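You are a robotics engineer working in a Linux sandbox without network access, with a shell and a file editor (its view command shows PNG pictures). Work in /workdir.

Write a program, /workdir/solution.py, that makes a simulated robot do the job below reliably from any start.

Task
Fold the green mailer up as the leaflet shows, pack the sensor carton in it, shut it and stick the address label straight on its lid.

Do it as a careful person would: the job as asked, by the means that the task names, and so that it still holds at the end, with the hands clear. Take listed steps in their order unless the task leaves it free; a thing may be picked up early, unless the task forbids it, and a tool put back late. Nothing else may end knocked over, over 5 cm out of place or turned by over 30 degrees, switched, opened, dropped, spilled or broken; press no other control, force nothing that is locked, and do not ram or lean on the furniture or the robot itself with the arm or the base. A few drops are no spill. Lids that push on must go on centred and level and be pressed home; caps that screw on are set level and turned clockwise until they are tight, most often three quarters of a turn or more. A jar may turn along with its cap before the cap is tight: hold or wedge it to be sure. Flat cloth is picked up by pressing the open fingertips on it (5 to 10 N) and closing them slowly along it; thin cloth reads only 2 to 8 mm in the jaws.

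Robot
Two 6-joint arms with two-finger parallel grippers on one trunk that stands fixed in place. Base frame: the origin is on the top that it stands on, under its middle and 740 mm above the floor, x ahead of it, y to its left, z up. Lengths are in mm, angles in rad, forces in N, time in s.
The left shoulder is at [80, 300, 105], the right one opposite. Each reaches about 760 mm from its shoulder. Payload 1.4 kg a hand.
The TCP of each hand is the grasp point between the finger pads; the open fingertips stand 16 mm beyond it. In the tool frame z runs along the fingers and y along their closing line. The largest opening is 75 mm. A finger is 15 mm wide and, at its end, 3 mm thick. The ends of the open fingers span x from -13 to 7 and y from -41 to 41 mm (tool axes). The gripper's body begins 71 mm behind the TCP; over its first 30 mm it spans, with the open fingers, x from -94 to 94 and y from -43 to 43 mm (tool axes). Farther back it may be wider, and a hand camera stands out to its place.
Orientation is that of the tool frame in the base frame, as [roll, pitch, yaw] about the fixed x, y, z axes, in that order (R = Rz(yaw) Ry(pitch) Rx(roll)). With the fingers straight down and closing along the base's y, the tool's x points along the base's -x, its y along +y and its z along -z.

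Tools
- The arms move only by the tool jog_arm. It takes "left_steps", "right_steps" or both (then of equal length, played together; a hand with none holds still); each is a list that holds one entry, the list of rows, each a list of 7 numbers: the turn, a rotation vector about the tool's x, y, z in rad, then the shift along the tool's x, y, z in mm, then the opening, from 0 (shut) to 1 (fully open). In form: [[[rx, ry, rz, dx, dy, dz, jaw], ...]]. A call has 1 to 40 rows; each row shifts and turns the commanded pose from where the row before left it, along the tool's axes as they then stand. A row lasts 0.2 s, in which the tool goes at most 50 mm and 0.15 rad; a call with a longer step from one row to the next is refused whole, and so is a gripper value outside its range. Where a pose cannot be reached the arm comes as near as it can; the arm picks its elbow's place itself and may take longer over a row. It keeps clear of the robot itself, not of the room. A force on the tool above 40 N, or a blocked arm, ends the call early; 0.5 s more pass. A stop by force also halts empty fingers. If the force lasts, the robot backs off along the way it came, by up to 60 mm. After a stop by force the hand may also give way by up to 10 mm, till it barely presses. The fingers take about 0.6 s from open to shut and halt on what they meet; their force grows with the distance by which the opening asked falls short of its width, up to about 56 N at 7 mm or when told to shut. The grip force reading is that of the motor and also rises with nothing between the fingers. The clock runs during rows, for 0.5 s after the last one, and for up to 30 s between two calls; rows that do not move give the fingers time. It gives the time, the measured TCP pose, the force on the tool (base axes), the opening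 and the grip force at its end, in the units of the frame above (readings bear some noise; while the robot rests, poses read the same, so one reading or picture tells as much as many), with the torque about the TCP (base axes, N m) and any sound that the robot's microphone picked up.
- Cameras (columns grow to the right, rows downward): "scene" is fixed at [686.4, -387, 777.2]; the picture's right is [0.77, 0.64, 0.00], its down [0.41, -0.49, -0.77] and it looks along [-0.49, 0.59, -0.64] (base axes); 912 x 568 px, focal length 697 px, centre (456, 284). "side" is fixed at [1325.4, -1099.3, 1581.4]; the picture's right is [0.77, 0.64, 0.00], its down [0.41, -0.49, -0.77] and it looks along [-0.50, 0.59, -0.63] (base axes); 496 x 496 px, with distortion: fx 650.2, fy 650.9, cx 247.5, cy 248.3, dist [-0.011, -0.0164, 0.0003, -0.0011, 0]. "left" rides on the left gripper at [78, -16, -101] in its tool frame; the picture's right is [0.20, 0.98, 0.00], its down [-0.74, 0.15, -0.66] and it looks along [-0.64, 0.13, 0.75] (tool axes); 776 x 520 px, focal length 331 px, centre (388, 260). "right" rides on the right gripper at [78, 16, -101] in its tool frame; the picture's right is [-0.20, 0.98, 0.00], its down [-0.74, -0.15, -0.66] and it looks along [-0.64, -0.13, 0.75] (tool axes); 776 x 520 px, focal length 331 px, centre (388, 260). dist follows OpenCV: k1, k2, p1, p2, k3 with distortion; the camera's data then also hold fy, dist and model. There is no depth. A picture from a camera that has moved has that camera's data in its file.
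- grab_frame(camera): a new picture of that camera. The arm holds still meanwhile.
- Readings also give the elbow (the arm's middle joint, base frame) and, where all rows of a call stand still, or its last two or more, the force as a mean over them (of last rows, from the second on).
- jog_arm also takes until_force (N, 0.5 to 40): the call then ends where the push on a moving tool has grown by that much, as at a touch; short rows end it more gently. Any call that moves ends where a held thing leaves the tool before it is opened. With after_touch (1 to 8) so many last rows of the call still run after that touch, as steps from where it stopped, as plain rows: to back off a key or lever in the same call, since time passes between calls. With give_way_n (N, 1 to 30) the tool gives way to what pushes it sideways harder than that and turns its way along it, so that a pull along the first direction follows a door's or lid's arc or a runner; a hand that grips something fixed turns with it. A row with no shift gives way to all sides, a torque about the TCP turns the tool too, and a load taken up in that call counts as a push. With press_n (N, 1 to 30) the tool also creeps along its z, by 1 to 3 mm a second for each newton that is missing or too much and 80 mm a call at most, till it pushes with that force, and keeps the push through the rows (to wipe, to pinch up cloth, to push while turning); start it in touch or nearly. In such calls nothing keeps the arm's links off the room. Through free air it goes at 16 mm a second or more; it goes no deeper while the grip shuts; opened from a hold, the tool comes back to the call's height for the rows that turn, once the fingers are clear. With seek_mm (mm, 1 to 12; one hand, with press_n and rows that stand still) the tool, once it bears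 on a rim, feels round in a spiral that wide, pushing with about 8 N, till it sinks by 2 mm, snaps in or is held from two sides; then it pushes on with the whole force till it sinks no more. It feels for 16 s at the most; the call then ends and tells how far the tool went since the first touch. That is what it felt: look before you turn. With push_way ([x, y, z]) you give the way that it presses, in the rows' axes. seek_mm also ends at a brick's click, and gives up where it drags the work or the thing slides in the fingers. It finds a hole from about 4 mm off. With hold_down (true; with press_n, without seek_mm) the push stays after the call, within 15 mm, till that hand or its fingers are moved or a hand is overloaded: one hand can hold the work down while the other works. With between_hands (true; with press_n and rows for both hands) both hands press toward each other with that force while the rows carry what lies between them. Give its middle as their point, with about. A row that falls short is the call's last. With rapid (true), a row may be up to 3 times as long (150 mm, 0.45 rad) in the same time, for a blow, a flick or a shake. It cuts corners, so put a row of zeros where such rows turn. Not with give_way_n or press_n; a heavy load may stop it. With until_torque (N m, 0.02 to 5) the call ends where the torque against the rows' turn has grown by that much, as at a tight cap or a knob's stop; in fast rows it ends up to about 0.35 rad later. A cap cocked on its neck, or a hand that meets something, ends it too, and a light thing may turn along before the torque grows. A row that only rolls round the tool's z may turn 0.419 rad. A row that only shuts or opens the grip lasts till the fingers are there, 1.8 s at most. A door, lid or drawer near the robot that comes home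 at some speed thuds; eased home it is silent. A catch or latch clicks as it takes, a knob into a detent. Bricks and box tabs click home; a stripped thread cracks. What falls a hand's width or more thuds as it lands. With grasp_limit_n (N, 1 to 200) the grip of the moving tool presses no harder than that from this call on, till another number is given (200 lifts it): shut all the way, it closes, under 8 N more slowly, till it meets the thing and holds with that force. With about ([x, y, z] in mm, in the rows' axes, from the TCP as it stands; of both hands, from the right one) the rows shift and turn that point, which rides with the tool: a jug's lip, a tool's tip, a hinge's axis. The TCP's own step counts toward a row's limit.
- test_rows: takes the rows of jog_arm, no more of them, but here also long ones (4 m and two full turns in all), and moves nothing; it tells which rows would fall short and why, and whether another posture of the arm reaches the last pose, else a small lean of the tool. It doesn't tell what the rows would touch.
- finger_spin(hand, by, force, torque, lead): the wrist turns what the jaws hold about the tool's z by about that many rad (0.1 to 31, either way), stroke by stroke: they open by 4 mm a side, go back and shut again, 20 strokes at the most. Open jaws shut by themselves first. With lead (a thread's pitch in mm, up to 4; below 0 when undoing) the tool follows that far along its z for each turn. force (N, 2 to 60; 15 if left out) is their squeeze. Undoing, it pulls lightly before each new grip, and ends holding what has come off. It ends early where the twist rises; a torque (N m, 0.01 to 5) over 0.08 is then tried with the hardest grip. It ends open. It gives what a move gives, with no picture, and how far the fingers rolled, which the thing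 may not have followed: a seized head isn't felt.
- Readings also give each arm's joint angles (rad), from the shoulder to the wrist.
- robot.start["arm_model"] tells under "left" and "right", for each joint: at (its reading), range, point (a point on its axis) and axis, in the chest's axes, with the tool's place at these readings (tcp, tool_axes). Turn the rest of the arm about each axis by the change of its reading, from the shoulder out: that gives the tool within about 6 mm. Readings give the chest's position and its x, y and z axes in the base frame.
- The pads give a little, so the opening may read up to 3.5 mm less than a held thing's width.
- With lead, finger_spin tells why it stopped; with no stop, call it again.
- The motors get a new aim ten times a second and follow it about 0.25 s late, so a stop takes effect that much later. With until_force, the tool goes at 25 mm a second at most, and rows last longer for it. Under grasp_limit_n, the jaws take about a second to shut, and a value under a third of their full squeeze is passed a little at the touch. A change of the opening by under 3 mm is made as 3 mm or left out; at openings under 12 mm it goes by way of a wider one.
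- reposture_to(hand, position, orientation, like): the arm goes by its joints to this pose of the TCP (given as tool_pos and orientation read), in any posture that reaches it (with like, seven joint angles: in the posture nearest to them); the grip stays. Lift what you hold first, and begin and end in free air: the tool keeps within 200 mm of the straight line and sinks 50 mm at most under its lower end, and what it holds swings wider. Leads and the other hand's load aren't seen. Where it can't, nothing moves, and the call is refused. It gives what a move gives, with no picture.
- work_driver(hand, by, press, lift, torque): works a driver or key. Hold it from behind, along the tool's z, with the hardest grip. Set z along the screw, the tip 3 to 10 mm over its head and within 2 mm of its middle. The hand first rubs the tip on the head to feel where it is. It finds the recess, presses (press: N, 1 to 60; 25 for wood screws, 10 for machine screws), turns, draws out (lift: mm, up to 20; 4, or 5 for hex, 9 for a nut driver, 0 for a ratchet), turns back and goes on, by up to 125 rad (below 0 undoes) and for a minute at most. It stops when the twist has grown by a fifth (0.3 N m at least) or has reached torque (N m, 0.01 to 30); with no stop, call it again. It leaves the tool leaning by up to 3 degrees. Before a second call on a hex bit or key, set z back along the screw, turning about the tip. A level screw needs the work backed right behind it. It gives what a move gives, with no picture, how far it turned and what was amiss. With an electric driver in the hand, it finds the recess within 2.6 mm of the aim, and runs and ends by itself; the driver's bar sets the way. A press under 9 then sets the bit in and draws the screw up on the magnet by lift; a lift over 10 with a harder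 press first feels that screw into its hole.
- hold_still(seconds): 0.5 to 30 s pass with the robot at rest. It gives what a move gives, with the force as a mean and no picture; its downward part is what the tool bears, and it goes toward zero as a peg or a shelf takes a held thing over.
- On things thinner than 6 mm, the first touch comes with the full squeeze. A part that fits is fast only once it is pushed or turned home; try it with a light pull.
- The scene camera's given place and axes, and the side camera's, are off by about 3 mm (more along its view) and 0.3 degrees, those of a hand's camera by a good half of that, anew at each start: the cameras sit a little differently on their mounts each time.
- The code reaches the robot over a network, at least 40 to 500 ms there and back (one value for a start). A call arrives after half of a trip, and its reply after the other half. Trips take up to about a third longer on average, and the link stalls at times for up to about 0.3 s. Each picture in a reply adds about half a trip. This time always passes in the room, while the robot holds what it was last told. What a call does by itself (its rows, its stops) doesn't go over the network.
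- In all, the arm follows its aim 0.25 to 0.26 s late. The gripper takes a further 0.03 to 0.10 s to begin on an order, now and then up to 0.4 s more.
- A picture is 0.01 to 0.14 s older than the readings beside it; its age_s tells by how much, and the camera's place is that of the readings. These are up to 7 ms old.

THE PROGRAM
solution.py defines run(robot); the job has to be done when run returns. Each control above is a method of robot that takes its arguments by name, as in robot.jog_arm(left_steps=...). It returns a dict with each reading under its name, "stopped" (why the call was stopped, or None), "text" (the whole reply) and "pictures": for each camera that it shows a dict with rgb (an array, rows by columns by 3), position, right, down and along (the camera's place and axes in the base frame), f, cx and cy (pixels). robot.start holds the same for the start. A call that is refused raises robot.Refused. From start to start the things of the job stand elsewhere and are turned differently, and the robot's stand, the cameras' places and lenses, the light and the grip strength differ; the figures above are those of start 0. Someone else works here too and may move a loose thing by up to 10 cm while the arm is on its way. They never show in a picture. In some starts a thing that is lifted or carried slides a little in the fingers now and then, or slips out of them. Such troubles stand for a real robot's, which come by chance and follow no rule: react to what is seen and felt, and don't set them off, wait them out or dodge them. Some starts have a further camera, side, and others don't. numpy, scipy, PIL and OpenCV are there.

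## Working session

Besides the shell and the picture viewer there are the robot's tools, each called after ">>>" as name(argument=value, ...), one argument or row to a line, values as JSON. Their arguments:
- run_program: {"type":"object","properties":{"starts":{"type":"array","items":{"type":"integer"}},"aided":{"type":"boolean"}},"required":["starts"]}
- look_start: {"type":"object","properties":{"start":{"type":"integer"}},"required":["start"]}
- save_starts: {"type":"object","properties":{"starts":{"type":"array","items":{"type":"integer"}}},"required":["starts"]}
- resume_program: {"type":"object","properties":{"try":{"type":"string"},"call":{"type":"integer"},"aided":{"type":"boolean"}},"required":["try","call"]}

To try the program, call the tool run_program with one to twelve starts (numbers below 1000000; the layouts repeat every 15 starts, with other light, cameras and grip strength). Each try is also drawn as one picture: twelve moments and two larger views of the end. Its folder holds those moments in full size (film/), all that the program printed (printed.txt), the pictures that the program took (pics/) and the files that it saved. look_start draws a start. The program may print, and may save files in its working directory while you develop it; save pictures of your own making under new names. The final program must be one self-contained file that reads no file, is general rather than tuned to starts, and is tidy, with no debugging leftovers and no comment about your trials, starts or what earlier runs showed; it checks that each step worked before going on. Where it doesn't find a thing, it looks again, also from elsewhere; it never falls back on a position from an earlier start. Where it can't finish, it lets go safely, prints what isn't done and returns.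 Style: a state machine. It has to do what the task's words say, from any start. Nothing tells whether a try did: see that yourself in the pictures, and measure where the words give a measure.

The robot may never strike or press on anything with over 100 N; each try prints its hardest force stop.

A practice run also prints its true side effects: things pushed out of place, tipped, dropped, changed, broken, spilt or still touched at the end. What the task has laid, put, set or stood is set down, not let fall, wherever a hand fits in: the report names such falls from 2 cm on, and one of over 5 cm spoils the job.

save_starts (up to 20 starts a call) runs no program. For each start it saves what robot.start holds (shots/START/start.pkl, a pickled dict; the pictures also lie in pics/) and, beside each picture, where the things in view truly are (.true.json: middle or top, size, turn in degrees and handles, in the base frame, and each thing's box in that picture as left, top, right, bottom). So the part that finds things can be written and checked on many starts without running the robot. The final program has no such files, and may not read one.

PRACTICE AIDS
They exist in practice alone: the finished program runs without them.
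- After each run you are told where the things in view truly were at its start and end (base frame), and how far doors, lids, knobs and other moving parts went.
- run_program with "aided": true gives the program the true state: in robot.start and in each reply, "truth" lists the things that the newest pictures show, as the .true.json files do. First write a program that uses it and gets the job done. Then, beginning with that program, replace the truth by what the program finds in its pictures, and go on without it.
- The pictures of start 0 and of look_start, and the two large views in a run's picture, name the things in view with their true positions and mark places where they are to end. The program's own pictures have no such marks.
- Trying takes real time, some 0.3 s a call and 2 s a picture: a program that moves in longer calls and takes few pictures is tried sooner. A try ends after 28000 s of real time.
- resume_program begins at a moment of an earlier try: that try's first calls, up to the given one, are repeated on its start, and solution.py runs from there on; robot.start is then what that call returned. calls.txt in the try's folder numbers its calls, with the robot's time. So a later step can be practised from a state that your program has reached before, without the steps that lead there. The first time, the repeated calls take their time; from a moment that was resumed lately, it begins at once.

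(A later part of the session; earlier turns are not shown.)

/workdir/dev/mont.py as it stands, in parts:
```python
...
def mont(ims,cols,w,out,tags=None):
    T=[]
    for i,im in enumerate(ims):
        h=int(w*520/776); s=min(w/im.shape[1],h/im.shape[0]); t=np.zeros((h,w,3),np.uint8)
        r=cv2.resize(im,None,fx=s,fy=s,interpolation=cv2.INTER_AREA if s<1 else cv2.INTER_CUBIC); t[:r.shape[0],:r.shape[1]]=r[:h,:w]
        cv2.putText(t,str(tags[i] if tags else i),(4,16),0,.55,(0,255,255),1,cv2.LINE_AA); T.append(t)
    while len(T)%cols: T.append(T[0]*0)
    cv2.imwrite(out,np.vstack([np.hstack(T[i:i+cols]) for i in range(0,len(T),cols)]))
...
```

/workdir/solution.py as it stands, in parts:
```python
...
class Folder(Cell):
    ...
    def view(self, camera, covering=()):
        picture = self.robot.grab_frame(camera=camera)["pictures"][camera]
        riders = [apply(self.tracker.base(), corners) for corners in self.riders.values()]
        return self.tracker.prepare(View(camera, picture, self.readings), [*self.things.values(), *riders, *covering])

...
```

>>> run_program(
  starts=[412,413,414,415,416,417,418,419,420,421,422,423],
)

```text
start 412: the program ran to its end; ended at 921 s after 428 calls; force stops 0; side effects: none; picture: runs/079_start412/film.png
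truly, at the start (base frame, mm): green mailer middle [259.0, 301.0, 2.0], turned 81.0 degrees; sensor carton middle [145.0, -125.0, 16.0], turned 91.0 degrees; green mailer inside top [255.0, 301.0, 3.0], turned 81.0 degrees; address label middle [127.0, 544.0, 75.0], turned 91.0 degrees; green mailer front wall middle [343.0, 287.0, 2.0], turned to 0.0 degrees (shut 90.0, open 0.0); green mailer right front ear middle [359.0, 396.0, 2.0], turned to -0.0 degrees (shut 90.0, open 0.0); green mailer left front ear middle [325.0, 179.0, 2.0], turned to -0.0 degrees (shut 90.0, open 0.0); green mailer right outer wall middle [277.0, 417.0, 2.0], turned to -0.0 degrees (shut 90.0, open 0.0); green mailer right wall top middle [282.0, 449.0, 2.0], turned to 0.0 degrees (shut 90.0, open 0.0); green mailer left outer wall middle [240.0, 184.0, 2.0], turned to -0.0 degrees (shut 90.0, open 0.0); green mailer right inner wall middle [287.0, 480.0, 2.0], turned to 0.0 degrees (shut 90.0, open 0.0); green mailer left wall top middle [235.0, 152.0, 2.0], turned to 0.0 degrees (shut 90.0, open 0.0); green mailer back wall middle [174.0, 314.0, 2.0], turned to -0.0 degrees (shut 90.0, open 0.0); green mailer right back ear middle [193.0, 422.0, 2.0], turned to 0.0 degrees (shut 90.0, open 0.0); green mailer left inner wall middle [230.0, 121.0, 2.0], turned to 0.0 degrees (shut 90.0, open 0.0); green mailer left back ear middle [158.0, 205.0, 2.0], turned to 0.0 degrees (shut 90.0, open 0.0)
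truly, at the end (base frame, mm): green mailer middle [340.0, 7.0, 2.0], turned -90.0 degrees; sensor carton middle [165.0, -185.0, 28.0], turned 112.0 degrees; green mailer inside top [344.0, 7.0, 3.0], turned -90.0 degrees; address label middle [127.0, 544.0, 75.0], turned 91.0 degrees; label feeder middle [92.0, 544.0, 38.0], turned 91.0 degrees
truly, parts that move: green mailer front wall turns from 90 (shut) to 0 (open) degrees: 0 at the start, 0 to 139.4 on the way, 89.1 at the end; green mailer right front ear turns from 90 (shut) to 0 (open) degrees: -0 at the start, -6.7 to 160.6 on the way, 89.5 at the end; green mailer left front ear turns from 90 (shut) to 0 (open) degrees: -0 at the start, -6.7 to 158.2 on the way, 89.5 at the end; green mailer right outer wall turns from 90 (shut) to 0 (open) degrees: -0 at the start, -0.1 to 90.2 on the way, 89.6 at the end; green mailer right wall top turns from 90 (shut) to 0 (open) degrees: 0 at the start, -0.1 to 98.3 on the way, 82 at the end; green mailer left outer wall turns from 90 (shut) to 0 (open) degrees: -0 at the start, -0 to 90.4 on the way, 89.6 at the end; green mailer right inner wall turns from 90 (shut) to 0 (open) degrees: 0 at the start, 0 to 106.6 on the way, 97.3 at the end; green mailer left wall top turns from 90 (shut) to 0 (open) degrees: 0 at the start, -0.1 to 98.2 on the way, 80.5 at the end
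Trying again to pack the carton: the carton is not in the fingers.
Trying again to pack the carton: found no room to pack the carton.
Trying again to pack the carton: found no room to pack the carton.
Trying again to pack the carton: found no room to pack the carton.
Not done: could not pack the carton, nor do what comes after that.

start 413: the program ran to its end; ended at 1244 s after 554 calls; force stops 0; side effects: none; picture: runs/079_start413/film.png
truly, at the start (base frame, mm): green mailer middle [192.0, 220.0, 2.0], turned 81.0 degrees; sensor carton middle [122.0, -114.0, 16.0], turned 89.0 degrees; green mailer inside top [188.0, 221.0, 3.0], turned 81.0 degrees; address label middle [130.0, 556.0, 75.0], turned 89.0 degrees; green mailer right front ear middle [292.0, 316.0, 2.0], turned to -0.0 degrees (shut 90.0, open 0.0); green mailer front wall middle [276.0, 207.0, 2.0], turned to 0.0 degrees (shut 90.0, open 0.0); green mailer right outer wall middle [210.0, 337.0, 2.0], turned to -0.0 degrees (shut 90.0, open 0.0); green mailer right wall top middle [214.0, 369.0, 2.0], turned to 0.0 degrees (shut 90.0, open 0.0); green mailer right inner wall middle [219.0, 400.0, 2.0], turned to 0.0 degrees (shut 90.0, open 0.0); green mailer left front ear middle [258.0, 99.0, 2.0], turned to -0.0 degrees (shut 90.0, open 0.0); green mailer right back ear middle [125.0, 342.0, 2.0], turned to 0.0 degrees (shut 90.0, open 0.0); green mailer left outer wall middle [174.0, 104.0, 2.0], turned to -0.0 degrees (shut 90.0, open 0.0); green mailer back wall middle [107.0, 233.0, 2.0], turned to -0.0 degrees (shut 90.0, open 0.0); green mailer left wall top middle [169.0, 72.0, 2.0], turned to 0.0 degrees (shut 90.0, open 0.0); green mailer left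 inner wall middle [164.0, 41.0, 2.0], turned to 0.0 degrees (shut 90.0, open 0.0); green mailer left back ear middle [92.0, 125.0, 2.0], turned to 0.0 degrees (shut 90.0, open 0.0)
truly, at the end (base frame, mm): green mailer middle [332.0, -41.0, 2.0], turned -91.0 degrees; sensor carton middle [338.0, -40.0, 19.0], turned 89.0 degrees; address label middle [333.0, -61.0, 59.0], turned -91.0 degrees; label feeder middle [94.0, 556.0, 38.0], turned 89.0 degrees; green mailer right front ear middle [298.0, -125.0, 30.0], turned to 89.5 degrees (shut 90.0, open 0.0); green mailer right wall top middle [330.0, -126.0, 60.0], turned to 81.2 degrees (shut 90.0, open 0.0)
truly, parts that move: green mailer right front ear turns from 90 (shut) to 0 (open) degrees: -0 at the start, -7.6 to 162.6 on the way, 89.5 at the end; green mailer front wall turns from 90 (shut) to 0 (open) degrees: 0 at the start, 0 to 140.1 on the way, 89.2 at the end; green mailer right outer wall turns from 90 (shut) to 0 (open) degrees: -0 at the start, -0 to 90.4 on the way, 89.6 at the end; green mailer right wall top turns from 90 (shut) to 0 (open) degrees: 0 at the start, 0 to 98.3 on the way, 81.2 at the end; green mailer right inner wall turns from 90 (shut) to 0 (open) degrees: 0 at the start, 0 to 110.6 on the way, 98 at the end; green mailer left front ear turns from 90 (shut) to 0 (open) degrees: -0 at the start, -7.6 to 156.8 on the way, 89.5 at the end; green mailer right back ear turns from 90 (shut) to 0 (open) degrees: 0 at the start, -27.8 to 150.5 on the way, 89.5 at the end; green mailer left outer wall turns from 90 (shut) to 0 (open) degrees: -0 at the start, -0 to 90.4 on the way, 89.5 at the end
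Trying again to pack the carton: the carton is not in the fingers.
Trying again to pack the carton: the carton is not in the fingers.
Done.

start 414: the program ran to its end; ended at 1147 s after 521 calls; force stops 0; side effects: none; picture: runs/079_start414/film.png
truly, at the start (base frame, mm): green mailer middle [227.0, 192.0, 2.0], turned 120.0 degrees; sensor carton middle [126.0, -121.0, 16.0], turned 89.0 degrees; green mailer inside top [224.0, 190.0, 3.0], turned 120.0 degrees; address label middle [138.0, 549.0, 75.0], turned 89.0 degrees; green mailer front wall middle [301.0, 235.0, 2.0], turned to 0.0 degrees (shut 90.0, open 0.0); green mailer right front ear middle [245.0, 329.0, 2.0], turned to -0.0 degrees (shut 90.0, open 0.0); green mailer left front ear middle [355.0, 140.0, 2.0], turned to -0.0 degrees (shut 90.0, open 0.0); green mailer right outer wall middle [168.0, 294.0, 2.0], turned to -0.0 degrees (shut 90.0, open 0.0); green mailer left outer wall middle [286.0, 91.0, 2.0], turned to -0.0 degrees (shut 90.0, open 0.0); green mailer right wall top middle [152.0, 322.0, 2.0], turned to 0.0 degrees (shut 90.0, open 0.0); green mailer left wall top middle [303.0, 63.0, 2.0], turned to 0.0 degrees (shut 90.0, open 0.0); green mailer right inner wall middle [136.0, 349.0, 2.0], turned to 0.0 degrees (shut 90.0, open 0.0); green mailer left inner wall middle [319.0, 35.0, 2.0], turned to 0.0 degrees (shut 90.0, open 0.0); green mailer back wall middle [153.0, 149.0, 2.0], turned to -0.0 degrees (shut 90.0, open 0.0); green mailer right back ear middle [99.0, 245.0, 2.0], turned to 0.0 degrees (shut 90.0, open 0.0); green mailer left back ear middle [210.0, 55.0, 2.0], turned to 0.0 degrees (shut 90.0, open 0.0)
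truly, at the end (base frame, mm): green mailer middle [340.0, -33.0, 2.0], turned -92.0 degrees; sensor carton middle [340.0, -31.0, 19.0], turned 88.0 degrees; address label middle [337.0, -54.0, 59.0], turned -93.0 degrees; label feeder middle [102.0, 550.0, 38.0], turned 89.0 degrees
truly, parts that move: green mailer front wall turns from 90 (shut) to 0 (open) degrees: 0 at the start, 0 to 139.6 on the way, 89.2 at the end; green mailer right front ear turns from 90 (shut) to 0 (open) degrees: -0 at the start, -6.7 to 159.4 on the way, 89.5 at the end; green mailer left front ear turns from 90 (shut) to 0 (open) degrees: -0 at the start, -6.7 to 159 on the way, 89.5 at the end; green mailer right outer wall turns from 90 (shut) to 0 (open) degrees: -0 at the start, -0.1 to 90.4 on the way, 89.6 at the end; green mailer left outer wall turns from 90 (shut) to 0 (open) degrees: -0 at the start, -0 to 90.4 on the way, 89.5 at the end; green mailer right wall top turns from 90 (shut) to 0 (open) degrees: 0 at the start, -0.1 to 98.3 on the way, 81.3 at the end; green mailer left wall top turns from 90 (shut) to 0 (open) degrees: 0 at the start, 0 to 98.1 on the way, 94.8 at the end; green mailer right inner wall turns from 90 (shut) to 0 (open) degrees: 0 at the start, -0.1 to 105 on the way, 97.9 at the end
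Done.

start 415: the program ran to its end; ended at 1153 s after 445 calls; force stops 0; side effects: sensor carton was let fall 5 cm into its place; picture: runs/079_start415/film.png
truly, at the start (base frame, mm): green mailer middle [287.0, 187.0, 2.0], turned 66.0 degrees; sensor carton middle [126.0, -119.0, 16.0], turned 89.0 degrees; green mailer inside top [283.0, 189.0, 3.0], turned 66.0 degrees; address label middle [140.0, 551.0, 75.0], turned 89.0 degrees; green mailer right front ear middle [408.0, 254.0, 2.0], turned to -0.0 degrees (shut 90.0, open 0.0); green mailer right wall top middle [347.0, 325.0, 2.0], turned to 0.0 degrees (shut 90.0, open 0.0); green mailer right outer wall middle [334.0, 295.0, 2.0], turned to -0.0 degrees (shut 90.0, open 0.0); green mailer right inner wall middle [359.0, 354.0, 2.0], turned to 0.0 degrees (shut 90.0, open 0.0); green mailer front wall middle [365.0, 153.0, 2.0], turned to 0.0 degrees (shut 90.0, open 0.0); green mailer right back ear middle [253.0, 322.0, 2.0], turned to 0.0 degrees (shut 90.0, open 0.0); green mailer back wall middle [208.0, 222.0, 2.0], turned to -0.0 degrees (shut 90.0, open 0.0); green mailer right lid wing middle [170.0, 346.0, 2.0], turned to 0.0 degrees (shut 90.0, open 0.0); green mailer left front ear middle [320.0, 53.0, 2.0], turned to -0.0 degrees (shut 90.0, open 0.0); green mailer left outer wall middle [240.0, 80.0, 2.0], turned to -0.0 degrees (shut 90.0, open 0.0); green mailer lid middle [131.0, 255.0, 2.0], turned to -0.0 degrees (shut 90.0, open 0.0); green mailer left back ear middle [166.0, 121.0, 2.0], turned to 0.0 degrees (shut 90.0, open 0.0)
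truly, at the end (base frame, mm): green mailer middle [348.0, 0.0, 2.0], turned -93.0 degrees; sensor carton middle [271.0, -34.0, 28.0], turned 88.0 degrees; green mailer inside top [352.0, 0.0, 3.0], turned -93.0 degrees; address label middle [140.0, 551.0, 75.0], turned 89.0 degrees; label feeder middle [104.0, 552.0, 38.0], turned 89.0 degrees; mailer leaflet middle [-164.0, 231.0, 133.0], turned 91.0 degrees
truly, parts that move: green mailer right front ear turns from 90 (shut) to 0 (open) degrees: -0 at the start, -6.7 to 162.1 on the way, 89.5 at the end; green mailer right wall top turns from 90 (shut) to 0 (open) degrees: 0 at the start, -0.1 to 98.3 on the way, 81.1 at the end; green mailer right outer wall turns from 90 (shut) to 0 (open) degrees: -0 at the start, -0 to 90.4 on the way, 89.6 at the end; green mailer right inner wall turns from 90 (shut) to 0 (open) degrees: 0 at the start, 0 to 111.3 on the way, 98.1 at the end; green mailer front wall turns from 90 (shut) to 0 (open) degrees: 0 at the start, 0 to 139.7 on the way, 89.7 at the end; green mailer right back ear turns from 90 (shut) to 0 (open) degrees: 0 at the start, -32.5 to 154.7 on the way, 89.5 at the end; green mailer back wall turns from 90 (shut) to 0 (open) degrees: -0 at the start, -0.8 to 149.4 on the way, 89.6 at the end; green mailer right lid wing turns from 90 (shut) to 0 (open) degrees: 0 at the start, -32.4 to 23.6 on the way, -1.7 at the end
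Trying again to pack the carton: the carton is not in the fingers.
Trying again to pack the carton: the carton is not in the fingers.
Trying again to pack the carton: did not find the carton.
Trying again to pack the carton: the carton is not where it was.
Not done: could not pack the carton, nor do what comes after that.

start 416: the program ran to its end; ended at 1136 s after 500 calls; force stops 0; side effects: none; picture: runs/079_start416/film.png
truly, at the start (base frame, mm): green mailer middle [216.0, 303.0, 2.0], turned 111.0 degrees; sensor carton middle [114.0, -47.0, 16.0], turned 79.0 degrees; green mailer inside top [212.0, 301.0, 3.0], turned 111.0 degrees; address label middle [84.0, 590.0, 75.0], turned 89.0 degrees; green mailer left front ear middle [333.0, 230.0, 2.0], turned to -0.0 degrees (shut 90.0, open 0.0); green mailer front wall middle [295.0, 333.0, 2.0], turned to 0.0 degrees (shut 90.0, open 0.0); green mailer left outer wall middle [257.0, 193.0, 2.0], turned to -0.0 degrees (shut 90.0, open 0.0); green mailer left wall top middle [269.0, 163.0, 2.0], turned to 0.0 degrees (shut 90.0, open 0.0); green mailer right front ear middle [255.0, 435.0, 2.0], turned to -0.0 degrees (shut 90.0, open 0.0); green mailer left inner wall middle [280.0, 133.0, 2.0], turned to 0.0 degrees (shut 90.0, open 0.0); green mailer right outer wall middle [174.0, 413.0, 2.0], turned to -0.0 degrees (shut 90.0, open 0.0); green mailer left back ear middle [176.0, 170.0, 2.0], turned to 0.0 degrees (shut 90.0, open 0.0); green mailer back wall middle [136.0, 272.0, 2.0], turned to -0.0 degrees (shut 90.0, open 0.0); green mailer right wall top middle [162.0, 443.0, 2.0], turned to 0.0 degrees (shut 90.0, open 0.0); green mailer right inner wall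 middle [151.0, 473.0, 2.0], turned to 0.0 degrees (shut 90.0, open 0.0); green mailer right back ear middle [98.0, 375.0, 2.0], turned to 0.0 degrees (shut 90.0, open 0.0)
truly, at the end (base frame, mm): green mailer middle [313.0, -34.0, 2.0], turned -91.0 degrees; sensor carton middle [322.0, -33.0, 19.0], turned 89.0 degrees; address label middle [311.0, -55.0, 59.0], turned -94.0 degrees; label feeder middle [48.0, 591.0, 38.0], turned 89.0 degrees; green mailer right wall top middle [312.0, -119.0, 60.0], turned to 91.0 degrees (shut 90.0, open 0.0); green mailer right front ear middle [280.0, -118.0, 30.0], turned to 89.5 degrees (shut 90.0, open 0.0)
truly, parts that move: green mailer left front ear turns from 90 (shut) to 0 (open) degrees: -0 at the start, -7.7 to 158.9 on the way, 89.5 at the end; green mailer front wall turns from 90 (shut) to 0 (open) degrees: 0 at the start, 0 to 140.1 on the way, 89.2 at the end; green mailer left outer wall turns from 90 (shut) to 0 (open) degrees: -0 at the start, -0.1 to 90.3 on the way, 89.5 at the end; green mailer left wall top turns from 90 (shut) to 0 (open) degrees: 0 at the start, -0.1 to 98.9 on the way, 94 at the end; green mailer right front ear turns from 90 (shut) to 0 (open) degrees: -0 at the start, -7.7 to 162.4 on the way, 89.5 at the end; green mailer left inner wall turns from 90 (shut) to 0 (open) degrees: 0 at the start, -0.1 to 109 on the way, 85.4 at the end; green mailer right outer wall turns from 90 (shut) to 0 (open) degrees: -0 at the start, -0 to 90.4 on the way, 89.5 at the end; green mailer left back ear turns from 90 (shut) to 0 (open) degrees: 0 at the start, -13.7 to 157.4 on the way, 89.5 at the end
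Done.

start 417: the program ran to its end; ended at 987 s after 464 calls; force stops 0; side effects: none; picture: runs/079_start417/film.png
truly, at the start (base frame, mm): green mailer middle [282.0, 221.0, 2.0], turned 106.0 degrees; sensor carton middle [138.0, -110.0, 16.0], turned 90.0 degrees; green mailer inside top [278.0, 220.0, 3.0], turned 106.0 degrees; address label middle [129.0, 560.0, 75.0], turned 90.0 degrees; green mailer front wall middle [364.0, 244.0, 2.0], turned to 0.0 degrees (shut 90.0, open 0.0); green mailer right front ear middle [332.0, 349.0, 2.0], turned to -0.0 degrees (shut 90.0, open 0.0); green mailer right outer wall middle [249.0, 334.0, 2.0], turned to -0.0 degrees (shut 90.0, open 0.0); green mailer left front ear middle [393.0, 138.0, 2.0], turned to -0.0 degrees (shut 90.0, open 0.0); green mailer right wall top middle [241.0, 365.0, 2.0], turned to 0.0 degrees (shut 90.0, open 0.0); green mailer right inner wall middle [232.0, 395.0, 2.0], turned to 0.0 degrees (shut 90.0, open 0.0); green mailer left outer wall middle [314.0, 108.0, 2.0], turned to -0.0 degrees (shut 90.0, open 0.0); green mailer back wall middle [199.0, 197.0, 2.0], turned to -0.0 degrees (shut 90.0, open 0.0); green mailer right back ear middle [171.0, 303.0, 2.0], turned to 0.0 degrees (shut 90.0, open 0.0); green mailer left wall top middle [323.0, 77.0, 2.0], turned to 0.0 degrees (shut 90.0, open 0.0); green mailer left inner wall middle [332.0, 46.0, 2.0], turned to 0.0 degrees (shut 90.0, open 0.0); green mailer left back ear middle [231.0, 92.0, 2.0], turned to 0.0 degrees (shut 90.0, open 0.0)
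truly, at the end (base frame, mm): green mailer middle [334.0, -33.0, 2.0], turned -91.0 degrees; sensor carton middle [336.0, -31.0, 19.0], turned 89.0 degrees; green mailer inside top [338.0, -33.0, 3.0], turned -91.0 degrees; address label middle [334.0, -54.0, 59.0], turned -91.0 degrees; label feeder middle [93.0, 559.0, 38.0], turned 90.0 degrees
truly, parts that move: green mailer front wall turns from 90 (shut) to 0 (open) degrees: 0 at the start, 0 to 139.7 on the way, 89.2 at the end; green mailer right front ear turns from 90 (shut) to 0 (open) degrees: -0 at the start, -6.9 to 160.9 on the way, 89.5 at the end; green mailer right outer wall turns from 90 (shut) to 0 (open) degrees: -0 at the start, -0 to 90.4 on the way, 89.6 at the end; green mailer left front ear turns from 90 (shut) to 0 (open) degrees: -0 at the start, -6.9 to 163.9 on the way, 89.5 at the end; green mailer right wall top turns from 90 (shut) to 0 (open) degrees: 0 at the start, -0.2 to 98.5 on the way, 82.2 at the end; green mailer right inner wall turns from 90 (shut) to 0 (open) degrees: 0 at the start, -0.2 to 108.8 on the way, 97 at the end; green mailer left outer wall turns from 90 (shut) to 0 (open) degrees: -0 at the start, -0 to 90.4 on the way, 89.5 at the end; green mailer back wall turns from 90 (shut) to 0 (open) degrees: -0 at the start, -2.1 to 148.8 on the way, 91.3 at the end
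Done.

start 418: the program ran to its end; ended at 1210 s after 509 calls; force stops 0; side effects: none; picture: runs/079_start418/film.png
truly, at the start (base frame, mm): green mailer middle [262.0, 288.0, 2.0], turned 68.0 degrees; sensor carton middle [134.0, -110.0, 16.0], turned 90.0 degrees; green mailer inside top [258.0, 289.0, 3.0], turned 68.0 degrees; address label middle [129.0, 560.0, 75.0], turned 90.0 degrees; green mailer right front ear middle [382.0, 357.0, 2.0], turned to -0.0 degrees (shut 90.0, open 0.0); green mailer front wall middle [341.0, 255.0, 2.0], turned to 0.0 degrees (shut 90.0, open 0.0); green mailer right outer wall middle [307.0, 396.0, 2.0], turned to -0.0 degrees (shut 90.0, open 0.0); green mailer right wall top middle [319.0, 426.0, 2.0], turned to 0.0 degrees (shut 90.0, open 0.0); green mailer right inner wall middle [331.0, 456.0, 2.0], turned to 0.0 degrees (shut 90.0, open 0.0); green mailer left front ear middle [298.0, 154.0, 2.0], turned to -0.0 degrees (shut 90.0, open 0.0); green mailer right back ear middle [226.0, 421.0, 2.0], turned to 0.0 degrees (shut 90.0, open 0.0); green mailer left outer wall middle [217.0, 179.0, 2.0], turned to -0.0 degrees (shut 90.0, open 0.0); green mailer back wall middle [183.0, 321.0, 2.0], turned to -0.0 degrees (shut 90.0, open 0.0); green mailer left wall top middle [205.0, 149.0, 2.0], turned to 0.0 degrees (shut 90.0, open 0.0); green mailer left back ear middle [142.0, 218.0, 2.0], turned to 0.0 degrees (shut 90.0, open 0.0); green mailer left inner wall middle [193.0, 120.0, 2.0], turned to 0.0 degrees (shut 90.0, open 0.0)
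truly, at the end (base frame, mm): green mailer middle [336.0, -39.0, 2.0], turned -91.0 degrees; sensor carton middle [339.0, -37.0, 19.0], turned 90.0 degrees; address label middle [337.0, -58.0, 59.0], turned -91.0 degrees; label feeder middle [93.0, 560.0, 38.0], turned 90.0 degrees
truly, parts that move: green mailer right front ear turns from 90 (shut) to 0 (open) degrees: -0 at the start, -5.9 to 163.4 on the way, 89.5 at the end; green mailer front wall turns from 90 (shut) to 0 (open) degrees: 0 at the start, 0 to 138.9 on the way, 89.3 at the end; green mailer right outer wall turns from 90 (shut) to 0 (open) degrees: -0 at the start, -0 to 90.3 on the way, 89.6 at the end; green mailer right wall top turns from 90 (shut) to 0 (open) degrees: 0 at the start, -0.1 to 98.3 on the way, 81.8 at the end; green mailer right inner wall turns from 90 (shut) to 0 (open) degrees: 0 at the start, -0.1 to 105.6 on the way, 97.4 at the end; green mailer left front ear turns from 90 (shut) to 0 (open) degrees: -0 at the start, -5.9 to 159.1 on the way, 89.5 at the end; green mailer right back ear turns from 90 (shut) to 0 (open) degrees: 0 at the start, -28.5 to 150 on the way, 89.5 at the end; green mailer left outer wall turns from 90 (shut) to 0 (open) degrees: -0 at the start, -0 to 90.4 on the way, 89.5 at the end
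Trying again to pack the carton: the carton is not in the fingers.
Trying again to pack the carton: the carton is not in the fingers.
Done.

start 419: the program ran to its end; ended at 1096 s after 458 calls; force stops 0; side effects: none; picture: runs/079_start419/film.png
truly, at the start (base frame, mm): green mailer middle [241.0, 208.0, 2.0], turned 58.0 degrees; sensor carton middle [125.0, -127.0, 16.0], turned 89.0 degrees; green mailer inside top [237.0, 210.0, 3.0], turned 58.0 degrees; address label middle [131.0, 543.0, 75.0], turned 89.0 degrees; green mailer right front ear middle [370.0, 257.0, 2.0], turned to -0.0 degrees (shut 90.0, open 0.0); green mailer right wall top middle [320.0, 335.0, 2.0], turned to 0.0 degrees (shut 90.0, open 0.0); green mailer right inner wall middle [337.0, 362.0, 2.0], turned to 0.0 degrees (shut 90.0, open 0.0); green mailer right outer wall middle [303.0, 308.0, 2.0], turned to -0.0 degrees (shut 90.0, open 0.0); green mailer front wall middle [313.0, 163.0, 2.0], turned to 0.0 degrees (shut 90.0, open 0.0); green mailer right back ear middle [227.0, 346.0, 2.0], turned to 0.0 degrees (shut 90.0, open 0.0); green mailer back wall middle [168.0, 253.0, 2.0], turned to -0.0 degrees (shut 90.0, open 0.0); green mailer right lid wing middle [148.0, 382.0, 2.0], turned to 0.0 degrees (shut 90.0, open 0.0); green mailer left front ear middle [254.0, 70.0, 2.0], turned to -0.0 degrees (shut 90.0, open 0.0); green mailer left outer wall middle [178.0, 108.0, 2.0], turned to -0.0 degrees (shut 90.0, open 0.0); green mailer lid middle [97.0, 298.0, 2.0], turned to -0.0 degrees (shut 90.0, open 0.0); green mailer left back ear middle [111.0, 159.0, 2.0], turned to 0.0 degrees (shut 90.0, open 0.0)
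truly, at the end (base frame, mm): green mailer middle [334.0, -32.0, 2.0], turned -90.0 degrees; sensor carton middle [335.0, -29.0, 19.0], turned 90.0 degrees; green mailer inside top [338.0, -32.0, 3.0], turned -90.0 degrees; address label middle [336.0, -52.0, 59.0], turned -90.0 degrees; label feeder middle [95.0, 544.0, 38.0], turned 89.0 degrees
truly, parts that move: green mailer right front ear turns from 90 (shut) to 0 (open) degrees: -0 at the start, -7.6 to 164.7 on the way, 89.5 at the end; green mailer right wall top turns from 90 (shut) to 0 (open) degrees: 0 at the start, 0 to 98.4 on the way, 80.5 at the end; green mailer right inner wall turns from 90 (shut) to 0 (open) degrees: 0 at the start, 0 to 110.7 on the way, 98.7 at the end; green mailer right outer wall turns from 90 (shut) to 0 (open) degrees: -0 at the start, -0 to 90.4 on the way, 89.6 at the end; green mailer front wall turns from 90 (shut) to 0 (open) degrees: 0 at the start, 0 to 140.1 on the way, 89.3 at the end; green mailer right back ear turns from 90 (shut) to 0 (open) degrees: 0 at the start, -29.3 to 152.3 on the way, 89.5 at the end; green mailer back wall turns from 90 (shut) to 0 (open) degrees: -0 at the start, -1.4 to 148.6 on the way, 91.1 at the end; green mailer right lid wing turns from 90 (shut) to 0 (open) degrees: 0 at the start, -32.5 to 143.6 on the way, 89 at the end
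Done.

start 420: the program ran to its end; ended at 1048 s after 465 calls; force stops 0; side effects: none; picture: runs/079_start420/film.png
truly, at the start (base frame, mm): green mailer middle [261.0, 243.0, 2.0], turned 127.0 degrees; sensor carton middle [125.0, -120.0, 16.0], turned 89.0 degrees; green mailer inside top [258.0, 241.0, 3.0], turned 127.0 degrees; address label middle [138.0, 550.0, 75.0], turned 89.0 degrees; green mailer front wall middle [330.0, 294.0, 2.0], turned to 0.0 degrees (shut 90.0, open 0.0); green mailer left front ear middle [395.0, 206.0, 2.0], turned to -0.0 degrees (shut 90.0, open 0.0); green mailer right front ear middle [263.0, 382.0, 2.0], turned to -0.0 degrees (shut 90.0, open 0.0); green mailer left outer wall middle [332.0, 149.0, 2.0], turned to -0.0 degrees (shut 90.0, open 0.0); green mailer left wall top middle [351.0, 123.0, 2.0], turned to 0.0 degrees (shut 90.0, open 0.0); green mailer left inner wall middle [370.0, 98.0, 2.0], turned to 0.0 degrees (shut 90.0, open 0.0); green mailer right outer wall middle [191.0, 338.0, 2.0], turned to -0.0 degrees (shut 90.0, open 0.0); green mailer back wall middle [193.0, 192.0, 2.0], turned to -0.0 degrees (shut 90.0, open 0.0); green mailer left back ear middle [260.0, 105.0, 2.0], turned to 0.0 degrees (shut 90.0, open 0.0); green mailer right wall top middle [172.0, 363.0, 2.0], turned to 0.0 degrees (shut 90.0, open 0.0); green mailer right inner wall middle [153.0, 389.0, 2.0], turned to 0.0 degrees (shut 90.0, open 0.0); green mailer right back ear middle [128.0, 281.0, 2.0], turned to 0.0 degrees (shut 90.0, open 0.0)
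truly, at the end (base frame, mm): green mailer middle [341.0, -31.0, 2.0], turned -91.0 degrees; sensor carton middle [347.0, -28.0, 19.0], turned 91.0 degrees; green mailer inside top [345.0, -31.0, 3.0], turned -91.0 degrees; address label middle [343.0, -50.0, 59.0], turned -90.0 degrees; label feeder middle [102.0, 551.0, 38.0], turned 89.0 degrees
truly, parts that move: green mailer front wall turns from 90 (shut) to 0 (open) degrees: 0 at the start, 0 to 139.3 on the way, 89.3 at the end; green mailer left front ear turns from 90 (shut) to 0 (open) degrees: -0 at the start, -6.6 to 164.5 on the way, 89.5 at the end; green mailer right front ear turns from 90 (shut) to 0 (open) degrees: -0 at the start, -6.6 to 162.2 on the way, 89.5 at the end; green mailer left outer wall turns from 90 (shut) to 0 (open) degrees: -0 at the start, -0 to 90.3 on the way, 89.5 at the end; green mailer left wall top turns from 90 (shut) to 0 (open) degrees: 0 at the start, 0 to 98 on the way, 93.7 at the end; green mailer left inner wall turns from 90 (shut) to 0 (open) degrees: 0 at the start, 0 to 110.6 on the way, 85.2 at the end; green mailer right outer wall turns from 90 (shut) to 0 (open) degrees: -0 at the start, -0 to 90.4 on the way, 89.6 at the end; green mailer back wall turns from 90 (shut) to 0 (open) degrees: -0 at the start, -0.8 to 149 on the way, 91.1 at the end
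Done.

start 421: the program ran to its end; ended at 1123 s after 494 calls; force stops 0; side effects: none; picture: runs/079_start421/film.png
truly, at the start (base frame, mm): green mailer middle [199.0, 242.0, 2.0], turned 103.0 degrees; sensor carton middle [136.0, -116.0, 16.0], turned 91.0 degrees; green mailer inside top [195.0, 241.0, 3.0], turned 103.0 degrees; address label middle [124.0, 554.0, 75.0], turned 91.0 degrees; green mailer front wall middle [282.0, 262.0, 2.0], turned to 0.0 degrees (shut 90.0, open 0.0); green mailer right front ear middle [256.0, 368.0, 2.0], turned to -0.0 degrees (shut 90.0, open 0.0); green mailer left front ear middle [307.0, 154.0, 2.0], turned to -0.0 degrees (shut 90.0, open 0.0); green mailer right outer wall middle [172.0, 356.0, 2.0], turned to -0.0 degrees (shut 90.0, open 0.0); green mailer left outer wall middle [226.0, 127.0, 2.0], turned to -0.0 degrees (shut 90.0, open 0.0); green mailer right wall top middle [164.0, 388.0, 2.0], turned to 0.0 degrees (shut 90.0, open 0.0); green mailer left wall top middle [234.0, 96.0, 2.0], turned to 0.0 degrees (shut 90.0, open 0.0); green mailer right inner wall middle [157.0, 418.0, 2.0], turned to 0.0 degrees (shut 90.0, open 0.0); green mailer left inner wall middle [241.0, 65.0, 2.0], turned to 0.0 degrees (shut 90.0, open 0.0); green mailer back wall middle [116.0, 222.0, 2.0], turned to -0.0 degrees (shut 90.0, open 0.0); green mailer right back ear middle [92.0, 329.0, 2.0], turned to 0.0 degrees (shut 90.0, open 0.0); green mailer left back ear middle [143.0, 115.0, 2.0], turned to 0.0 degrees (shut 90.0, open 0.0)
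truly, at the end (base frame, mm): green mailer middle [337.0, -33.0, 2.0], turned -91.0 degrees; sensor carton middle [343.0, -31.0, 19.0], turned 89.0 degrees; green mailer inside top [341.0, -33.0, 3.0], turned -91.0 degrees; address label middle [338.0, -53.0, 59.0], turned -91.0 degrees; label feeder middle [88.0, 554.0, 38.0], turned 91.0 degrees
truly, parts that move: green mailer front wall turns from 90 (shut) to 0 (open) degrees: 0 at the start, 0 to 139.6 on the way, 89.2 at the end; green mailer right front ear turns from 90 (shut) to 0 (open) degrees: -0 at the start, -6.7 to 165.8 on the way, 89.5 at the end; green mailer left front ear turns from 90 (shut) to 0 (open) degrees: -0 at the start, -6.7 to 161.5 on the way, 89.5 at the end; green mailer right outer wall turns from 90 (shut) to 0 (open) degrees: -0 at the start, -0 to 90.4 on the way, 89.6 at the end; green mailer left outer wall turns from 90 (shut) to 0 (open) degrees: -0 at the start, -0 to 90.4 on the way, 89.5 at the end; green mailer right wall top turns from 90 (shut) to 0 (open) degrees: 0 at the start, -0.1 to 98.3 on the way, 80.9 at the end; green mailer left wall top turns from 90 (shut) to 0 (open) degrees: 0 at the start, 0 to 98.1 on the way, 93 at the end; green mailer right inner wall turns from 90 (shut) to 0 (open) degrees: 0 at the start, -0.1 to 110.9 on the way, 98.3 at the end
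Done.

start 422: the program ran to its end; ended at 1108 s after 487 calls; force stops 0; side effects: none; picture: runs/079_start422/film.png
truly, at the start (base frame, mm): green mailer middle [215.0, 319.0, 2.0], turned 69.0 degrees; sensor carton middle [91.0, -84.0, 16.0], turned 90.0 degrees; green mailer inside top [212.0, 320.0, 3.0], turned 69.0 degrees; address label middle [87.0, 586.0, 75.0], turned 90.0 degrees; green mailer front wall middle [295.0, 288.0, 2.0], turned to 0.0 degrees (shut 90.0, open 0.0); green mailer right front ear middle [333.0, 391.0, 2.0], turned to -0.0 degrees (shut 90.0, open 0.0); green mailer left front ear middle [255.0, 186.0, 2.0], turned to -0.0 degrees (shut 90.0, open 0.0); green mailer right outer wall middle [257.0, 428.0, 2.0], turned to -0.0 degrees (shut 90.0, open 0.0); green mailer right wall top middle [269.0, 459.0, 2.0], turned to 0.0 degrees (shut 90.0, open 0.0); green mailer right inner wall middle [280.0, 488.0, 2.0], turned to 0.0 degrees (shut 90.0, open 0.0); green mailer left outer wall middle [174.0, 209.0, 2.0], turned to -0.0 degrees (shut 90.0, open 0.0); green mailer left wall top middle [162.0, 178.0, 2.0], turned to 0.0 degrees (shut 90.0, open 0.0); green mailer back wall middle [135.0, 349.0, 2.0], turned to -0.0 degrees (shut 90.0, open 0.0); green mailer right back ear middle [176.0, 451.0, 2.0], turned to 0.0 degrees (shut 90.0, open 0.0); green mailer left inner wall middle [151.0, 149.0, 2.0], turned to 0.0 degrees (shut 90.0, open 0.0); green mailer left back ear middle [98.0, 246.0, 2.0], turned to 0.0 degrees (shut 90.0, open 0.0)
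truly, at the end (base frame, mm): green mailer middle [291.0, -32.0, 2.0], turned -89.0 degrees; sensor carton middle [294.0, -32.0, 19.0], turned 91.0 degrees; green mailer inside top [295.0, -32.0, 3.0], turned -89.0 degrees; address label middle [291.0, -53.0, 59.0], turned -91.0 degrees; label feeder middle [51.0, 586.0, 38.0], turned 90.0 degrees; green mailer right wall top middle [292.0, -117.0, 60.0], turned to 83.4 degrees (shut 90.0, open 0.0); green mailer right outer wall middle [292.0, -121.0, 31.0], turned to 89.6 degrees (shut 90.0, open 0.0)
truly, parts that move: green mailer front wall turns from 90 (shut) to 0 (open) degrees: 0 at the start, 0 to 140 on the way, 89.2 at the end; green mailer right front ear turns from 90 (shut) to 0 (open) degrees: -0 at the start, -7.3 to 162.5 on the way, 89.5 at the end; green mailer left front ear turns from 90 (shut) to 0 (open) degrees: -0 at the start, -7.3 to 160 on the way, 89.5 at the end; green mailer right outer wall turns from 90 (shut) to 0 (open) degrees: -0 at the start, -0 to 90.4 on the way, 89.6 at the end; green mailer right wall top turns from 90 (shut) to 0 (open) degrees: 0 at the start, -0.1 to 98.5 on the way, 83.4 at the end; green mailer right inner wall turns from 90 (shut) to 0 (open) degrees: 0 at the start, 0 to 105.7 on the way, 95.9 at the end; green mailer left outer wall turns from 90 (shut) to 0 (open) degrees: -0 at the start, -0 to 90.4 on the way, 89.5 at the end; green mailer left wall top turns from 90 (shut) to 0 (open) degrees: 0 at the start, -0.1 to 98.1 on the way, 93.2 at the end
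Done.

start 423: the program ran to its end; ended at 1185 s after 467 calls; force stops 0; side effects: none; picture: runs/079_start423/film.png
truly, at the start (base frame, mm): green mailer middle [219.0, 241.0, 2.0], turned 64.0 degrees; sensor carton middle [130.0, -105.0, 16.0], turned 91.0 degrees; green mailer inside top [215.0, 243.0, 3.0], turned 64.0 degrees; address label middle [112.0, 565.0, 75.0], turned 91.0 degrees; green mailer right front ear middle [343.0, 302.0, 2.0], turned to -0.0 degrees (shut 90.0, open 0.0); green mailer right outer wall middle [271.0, 346.0, 2.0], turned to -0.0 degrees (shut 90.0, open 0.0); green mailer right wall top middle [285.0, 376.0, 2.0], turned to 0.0 degrees (shut 90.0, open 0.0); green mailer front wall middle [295.0, 203.0, 2.0], turned to 0.0 degrees (shut 90.0, open 0.0); green mailer right inner wall middle [299.0, 404.0, 2.0], turned to 0.0 degrees (shut 90.0, open 0.0); green mailer right back ear middle [192.0, 377.0, 2.0], turned to 0.0 degrees (shut 90.0, open 0.0); green mailer left front ear middle [245.0, 105.0, 2.0], turned to -0.0 degrees (shut 90.0, open 0.0); green mailer back wall middle [142.0, 279.0, 2.0], turned to -0.0 degrees (shut 90.0, open 0.0); green mailer left outer wall middle [167.0, 136.0, 2.0], turned to -0.0 degrees (shut 90.0, open 0.0); green mailer right lid wing middle [109.0, 405.0, 2.0], turned to 0.0 degrees (shut 90.0, open 0.0); green mailer left wall top middle [152.0, 107.0, 2.0], turned to 0.0 degrees (shut 90.0, open 0.0); green mailer left back ear middle [94.0, 180.0, 2.0], turned to 0.0 degrees (shut 90.0, open 0.0)
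truly, at the end (base frame, mm): green mailer middle [339.0, -36.0, 2.0], turned -92.0 degrees; sensor carton middle [341.0, -37.0, 19.0], turned 88.0 degrees; address label middle [340.0, -57.0, 59.0], turned -92.0 degrees; label feeder middle [76.0, 564.0, 38.0], turned 91.0 degrees
truly, parts that move: green mailer right front ear turns from 90 (shut) to 0 (open) degrees: -0 at the start, -6.5 to 156.8 on the way, 89.5 at the end; green mailer right outer wall turns from 90 (shut) to 0 (open) degrees: -0 at the start, -0 to 90.4 on the way, 89.6 at the end; green mailer right wall top turns from 90 (shut) to 0 (open) degrees: 0 at the start, 0 to 98.3 on the way, 83.2 at the end; green mailer front wall turns from 90 (shut) to 0 (open) degrees: 0 at the start, 0 to 139.2 on the way, 89.2 at the end; green mailer right inner wall turns from 90 (shut) to 0 (open) degrees: 0 at the start, 0 to 106 on the way, 96.1 at the end; green mailer right back ear turns from 90 (shut) to 0 (open) degrees: 0 at the start, -30.2 to 150.7 on the way, 89.5 at the end; green mailer left front ear turns from 90 (shut) to 0 (open) degrees: -0 at the start, -6.5 to 158.2 on the way, 89.5 at the end; green mailer back wall turns from 90 (shut) to 0 (open) degrees: -0 at the start, -0.7 to 148.8 on the way, 91.2 at the end
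Done.
```

```bash
mkdir -p /workdir/bak/08; cp -r /workdir/src /workdir/solution.py /workdir/bak/08/; cd /workdir/runs; for k in 412 413 415 418; do echo == $k; ls 079_start$k/pics | grep png | tail -48 | tr '\n' ' '; echo; done; awk '$2>735' 079_start412/calls.txt | tr '\n' ';' | sed 's/jog_arm/j/g; s/grab_frame/G/g; s/ s / /g'; cat ../dev/pm.py
```

```text
== 412
284_scene.png 293_left.png 294_scene.png 297_left.png 298_scene.png 306_left.png 307_scene.png 310_right.png 311_scene.png 320_left.png 321_scene.png 333_left.png 334_scene.png 337_left.png 338_scene.png 353_left.png 354_scene.png 360_right.png 361_scene.png 370_right.png 371_scene.png 375_left.png 376_scene.png 386_right.png 387_scene.png 402_right.png 403_scene.png 408_left.png 409_scene.png 412_right.png 414_right.png 415_scene.png 425_left.png 426_scene.png 429_right.png 430_scene.png 433_left.png 434_scene.png 437_right.png 438_scene.png 441_left.png 442_scene.png 445_right.png 446_scene.png 449_left.png 450_scene.png 453_right.png 454_scene.png 
== 413
357_scene.png 363_right.png 364_scene.png 373_right.png 374_scene.png 377_left.png 378_scene.png 387_right.png 388_scene.png 403_right.png 404_scene.png 409_left.png 410_scene.png 412_left.png 413_scene.png 423_left.png 424_scene.png 428_right.png 429_scene.png 431_right.png 433_right.png 434_scene.png 446_left.png 447_scene.png 450_right.png 451_scene.png 453_right.png 455_right.png 456_scene.png 462_right.png 463_scene.png 469_right.png 470_scene.png 473_left.png 474_scene.png 478_right.png 479_scene.png 492_right.png 493_scene.png 498_right.png 499_scene.png 526_right.png 527_scene.png 531_left.png 534_left.png 546_right.png 547_scene.png 581_right.png 
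== 415
329_scene.png 338_right.png 339_scene.png 343_left.png 344_scene.png 354_right.png 355_scene.png 370_right.png 371_scene.png 376_left.png 377_scene.png 379_left.png 380_scene.png 391_left.png 392_scene.png 396_right.png 397_scene.png 399_right.png 401_right.png 403_right.png 404_scene.png 415_left.png 416_scene.png 419_right.png 420_scene.png 422_right.png 424_right.png 426_right.png 428_right.png 430_right.png 432_right.png 435_left.png 438_right.png 441_left.png 444_right.png 448_left.png 451_left.png 452_scene.png 455_right.png 456_scene.png 458_right.png 460_right.png 462_right.png 463_scene.png 467_left.png 468_scene.png 471_right.png 472_scene.png 
== 418
316_left.png 317_scene.png 323_right.png 324_scene.png 333_right.png 334_scene.png 338_left.png 339_scene.png 349_right.png 350_scene.png 365_right.png 366_scene.png 371_left.png 372_scene.png 375_right.png 377_right.png 378_scene.png 388_left.png 389_scene.png 392_right.png 393_scene.png 396_left.png 397_scene.png 409_left.png 410_scene.png 414_right.png 415_scene.png 418_left.png 419_scene.png 425_left.png 426_scene.png 432_left.png 433_scene.png 435_left.png 436_scene.png 439_right.png 440_scene.png 453_right.png 454_scene.png 457_right.png 458_scene.png 483_right.png 484_scene.png 488_left.png 492_left.png 503_right.png 504_scene.png 536_right.png 
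353 735.2 j;354 737.6 j;355 738.3 j;356 740.5 j;357 741.1 test_rows;358 746.2 j;359 746.3 G;360 746.4 G;361 748.4 test_rows;362 757.1 j;363 757.8 j;364 758.8 j;365 759.6 j;366 762.1 hold_still;367 763.1 j;368 764.3 j;369 765.5 j;370 767.3 j;371 768.6 j;372 770.2 j;373 772.4 j;374 773.9 j;375 774.0 G;376 774.1 G;377 775.1 test_rows;378 779.9 j;379 782.8 j;380 785.0 j;381 785.1 G;382 785.2 G;383 795.3 j;384 800.5 j;385 800.6 G;386 808.2 j;387 808.2 G;388 808.4 G;389 810.0 j;390 810.8 j;391 812.5 j;392 814.3 j;393 818.7 j;394 824.7 j;395 826.9 j;396 832.8 j;397 838.5 j;398 838.6 G;399 838.7 G;400 843.6 j;401 848.5 j;402 848.6 G;403 848.7 G;404 855.0 j;405 860.8 j;406 860.8 G;407 861.0 G;408 865.9 j;409 870.7 j;410 870.8 G;411 870.9 G;412 877.9 j;413 883.3 j;414 883.3 G;415 883.5 G;416 888.2 j;417 893.6 j;418 893.7 G;419 893.8 G;420 900.7 j;421 906.4 j;422 906.4 G;423 906.5 G;424 911.5 j;425 916.5 j;426 916.5 G;427 916.7 G;428 921.2 j;"""pm.py run n... : montage of the program's pictures"""
import sys,glob,cv2,numpy as np,mont
d=mont.folder(sys.argv[1]); F=[glob.glob(f'{d}/pics/{int(n):03d}_*.png')[0] for n in sys.argv[2:]]
mont.mont([np.clip(255*(cv2.imread(f)/255.)**(1/1.4),0,255).astype(np.uint8) for f in F],3 if len(F)>4 else 2,500 if len(F)>4 else 700,'/workdir/v/m.png',[f.split('/')[-1][:-4] for f in F])
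```

View /workdir/runs/079_start412/film.png

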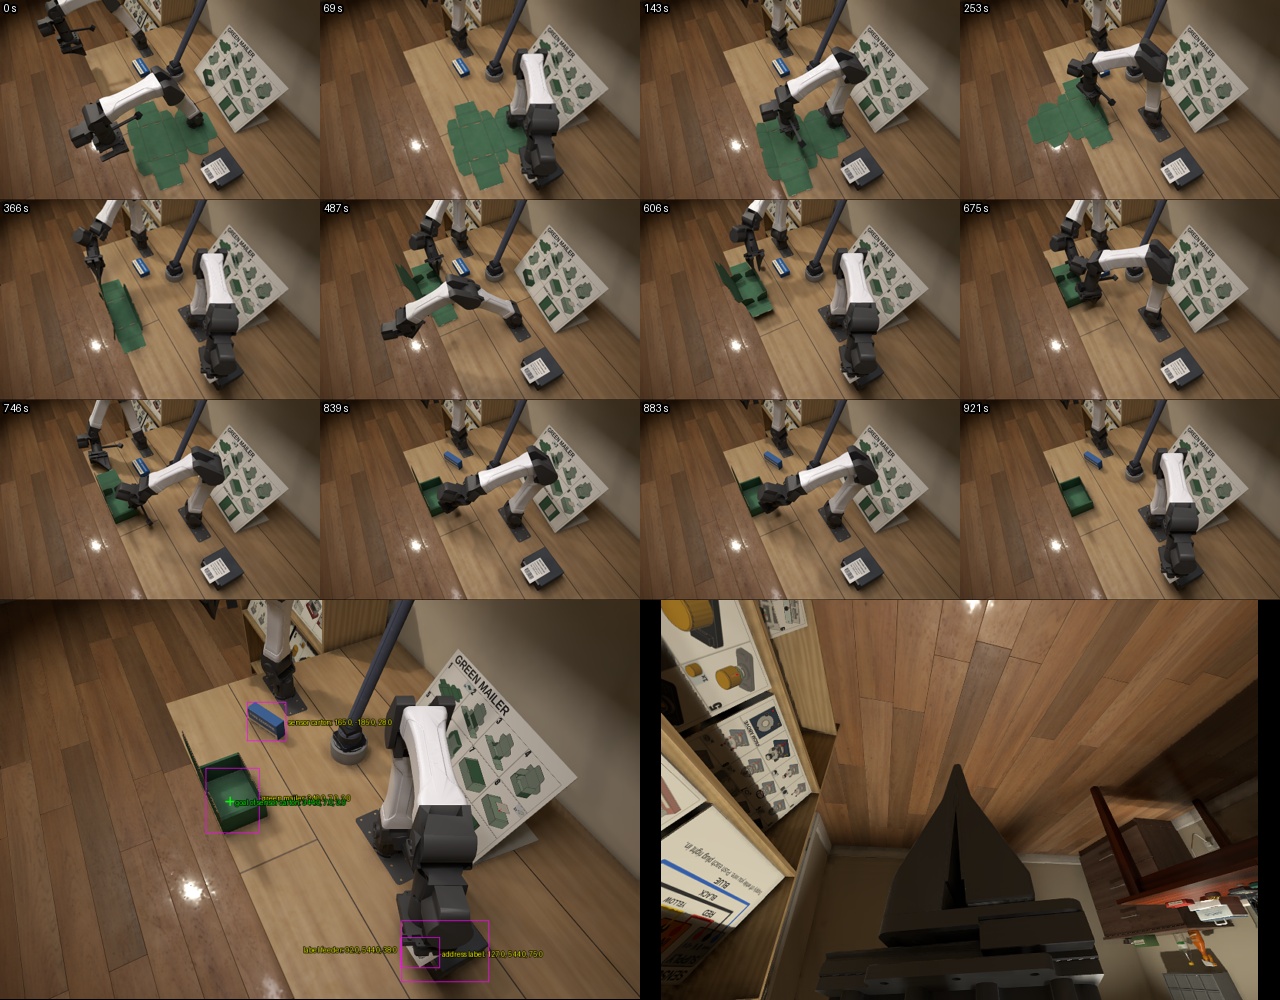

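```bash
cd /workdir/dev; for k in 413 415 418; do echo == $k; awk '$1>=378 && $1<=445' ../runs/079_start$k/calls.txt | awk 'NR>1{printf "%s:%s%.1f ", $1, substr($4,1,1), $2-p} {p=$2}'; echo; done; python3 - <<'P'
import sys,glob,cv2,numpy as np,mont
F=[]
for k,ns in ((412,(412,414,415)),(412,(425,426,429)),(415,(399,401,403)),(415,(404,416,422)),(415,(424,426,460))):
    F+=[glob.glob(f'/workdir/runs/079_start{k}/pics/{n:03d}_*.png')[0] for n in ns]
mont.mont([np.clip(255*(cv2.imread(f)/255.)**(1/1.4),0,255).astype(np.uint8) for f in F],3,520,'/workdir/v/m.png',[f.split('/')[-3][-3:]+' '+f.split('/')[-1][:-4] for f in F])
P
```

```text
== 413
379:j4.9 380:j2.8 381:j2.3 382:g0.2 383:g0.3 384:j6.6 385:g0.2 386:g0.3 387:j2.4 388:j0.9 389:j0.9 390:j1.7 391:j1.7 392:j4.1 393:j7.2 394:r0.9 395:j6.0 396:g0.2 397:g0.3 398:j5.8 399:j4.9 400:r0.9 401:g0.1 402:g0.4 403:j3.3 404:g0.2 405:j5.2 406:g0.2 407:g0.4 408:j2.3 409:j0.9 410:j1.6 411:j1.9 412:j2.3 413:j6.5 414:j3.0 415:j6.3 416:r0.9 417:j5.9 418:r0.9 419:g0.2 420:g0.3 421:j5.9 422:j4.7 423:g0.2 424:g0.3 425:j3.0 426:g0.2 427:j4.6 428:g0.2 429:g0.3 430:j2.4 431:j0.9 432:j1.7 433:j1.7 434:j3.5 435:g0.2 436:g0.3 437:j1.9 438:j0.9 439:j0.8 440:j2.4 441:j2.5 442:g0.1 443:g0.3 444:t2.0 445:j5.9 
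== 415
379:j1.1 380:j1.1 381:j1.9 382:j4.6 383:j2.8 384:j2.1 385:j9.3 386:r1.1 387:j6.5 388:g0.4 389:g0.6 390:j6.1 391:j5.8 392:g0.4 393:g0.6 394:j4.4 395:g0.5 396:j3.0 397:g0.5 398:j2.8 399:g0.5 400:j2.5 401:g0.4 402:j2.8 403:g0.4 404:j3.6 405:g0.5 406:j3.7 407:j3.4 408:g0.4 409:j3.0 410:j3.6 411:g0.4 412:j2.5 413:j4.6 414:g0.5 415:j4.5 416:j2.7 417:g0.5 418:j2.0 419:j3.6 420:g0.6 421:j3.2 422:j6.2 423:g0.4 424:g0.7 425:j6.6 426:j5.7 427:g0.4 428:g0.6 429:j4.9 430:g0.5 431:j2.6 432:g0.6 433:j10.5 434:g0.4 435:g0.7 436:j3.1 437:j9.8 438:j6.2 439:g0.5 440:g0.6 441:j6.1 442:j5.7 443:g0.4 444:g0.7 445:j5.4 
== 418
379:j1.3 380:r0.9 381:j5.4 382:g0.2 383:g0.3 384:j5.6 385:j4.7 386:r0.8 387:g0.2 388:g0.2 389:j6.7 390:j13.0 391:g0.1 392:g0.2 393:j2.5 394:j0.9 395:j1.7 396:j1.6 397:j3.5 398:g0.2 399:g0.2 400:j2.1 401:j1.0 402:j0.9 403:j2.2 404:j2.3 405:g0.2 406:g0.4 407:j11.5 408:g0.1 409:g0.3 410:t1.3 411:j6.7 412:g0.1 413:g0.3 414:j2.4 415:j1.5 416:j4.3 417:h10.6 418:j2.4 419:j2.1 420:j1.1 421:j3.5 422:h3.6 423:j2.0 424:j2.3 425:j4.3 426:g0.1 427:g0.3 428:t2.5 429:j7.9 430:g0.2 431:g0.3 432:t1.2 433:j0.9 434:j1.9 435:j1.0 436:j0.8 437:j1.1 438:j0.9 439:j0.9 440:j1.1 441:j1.2 442:j1.1 443:j1.1 444:j1.4 445:j1.3 
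```

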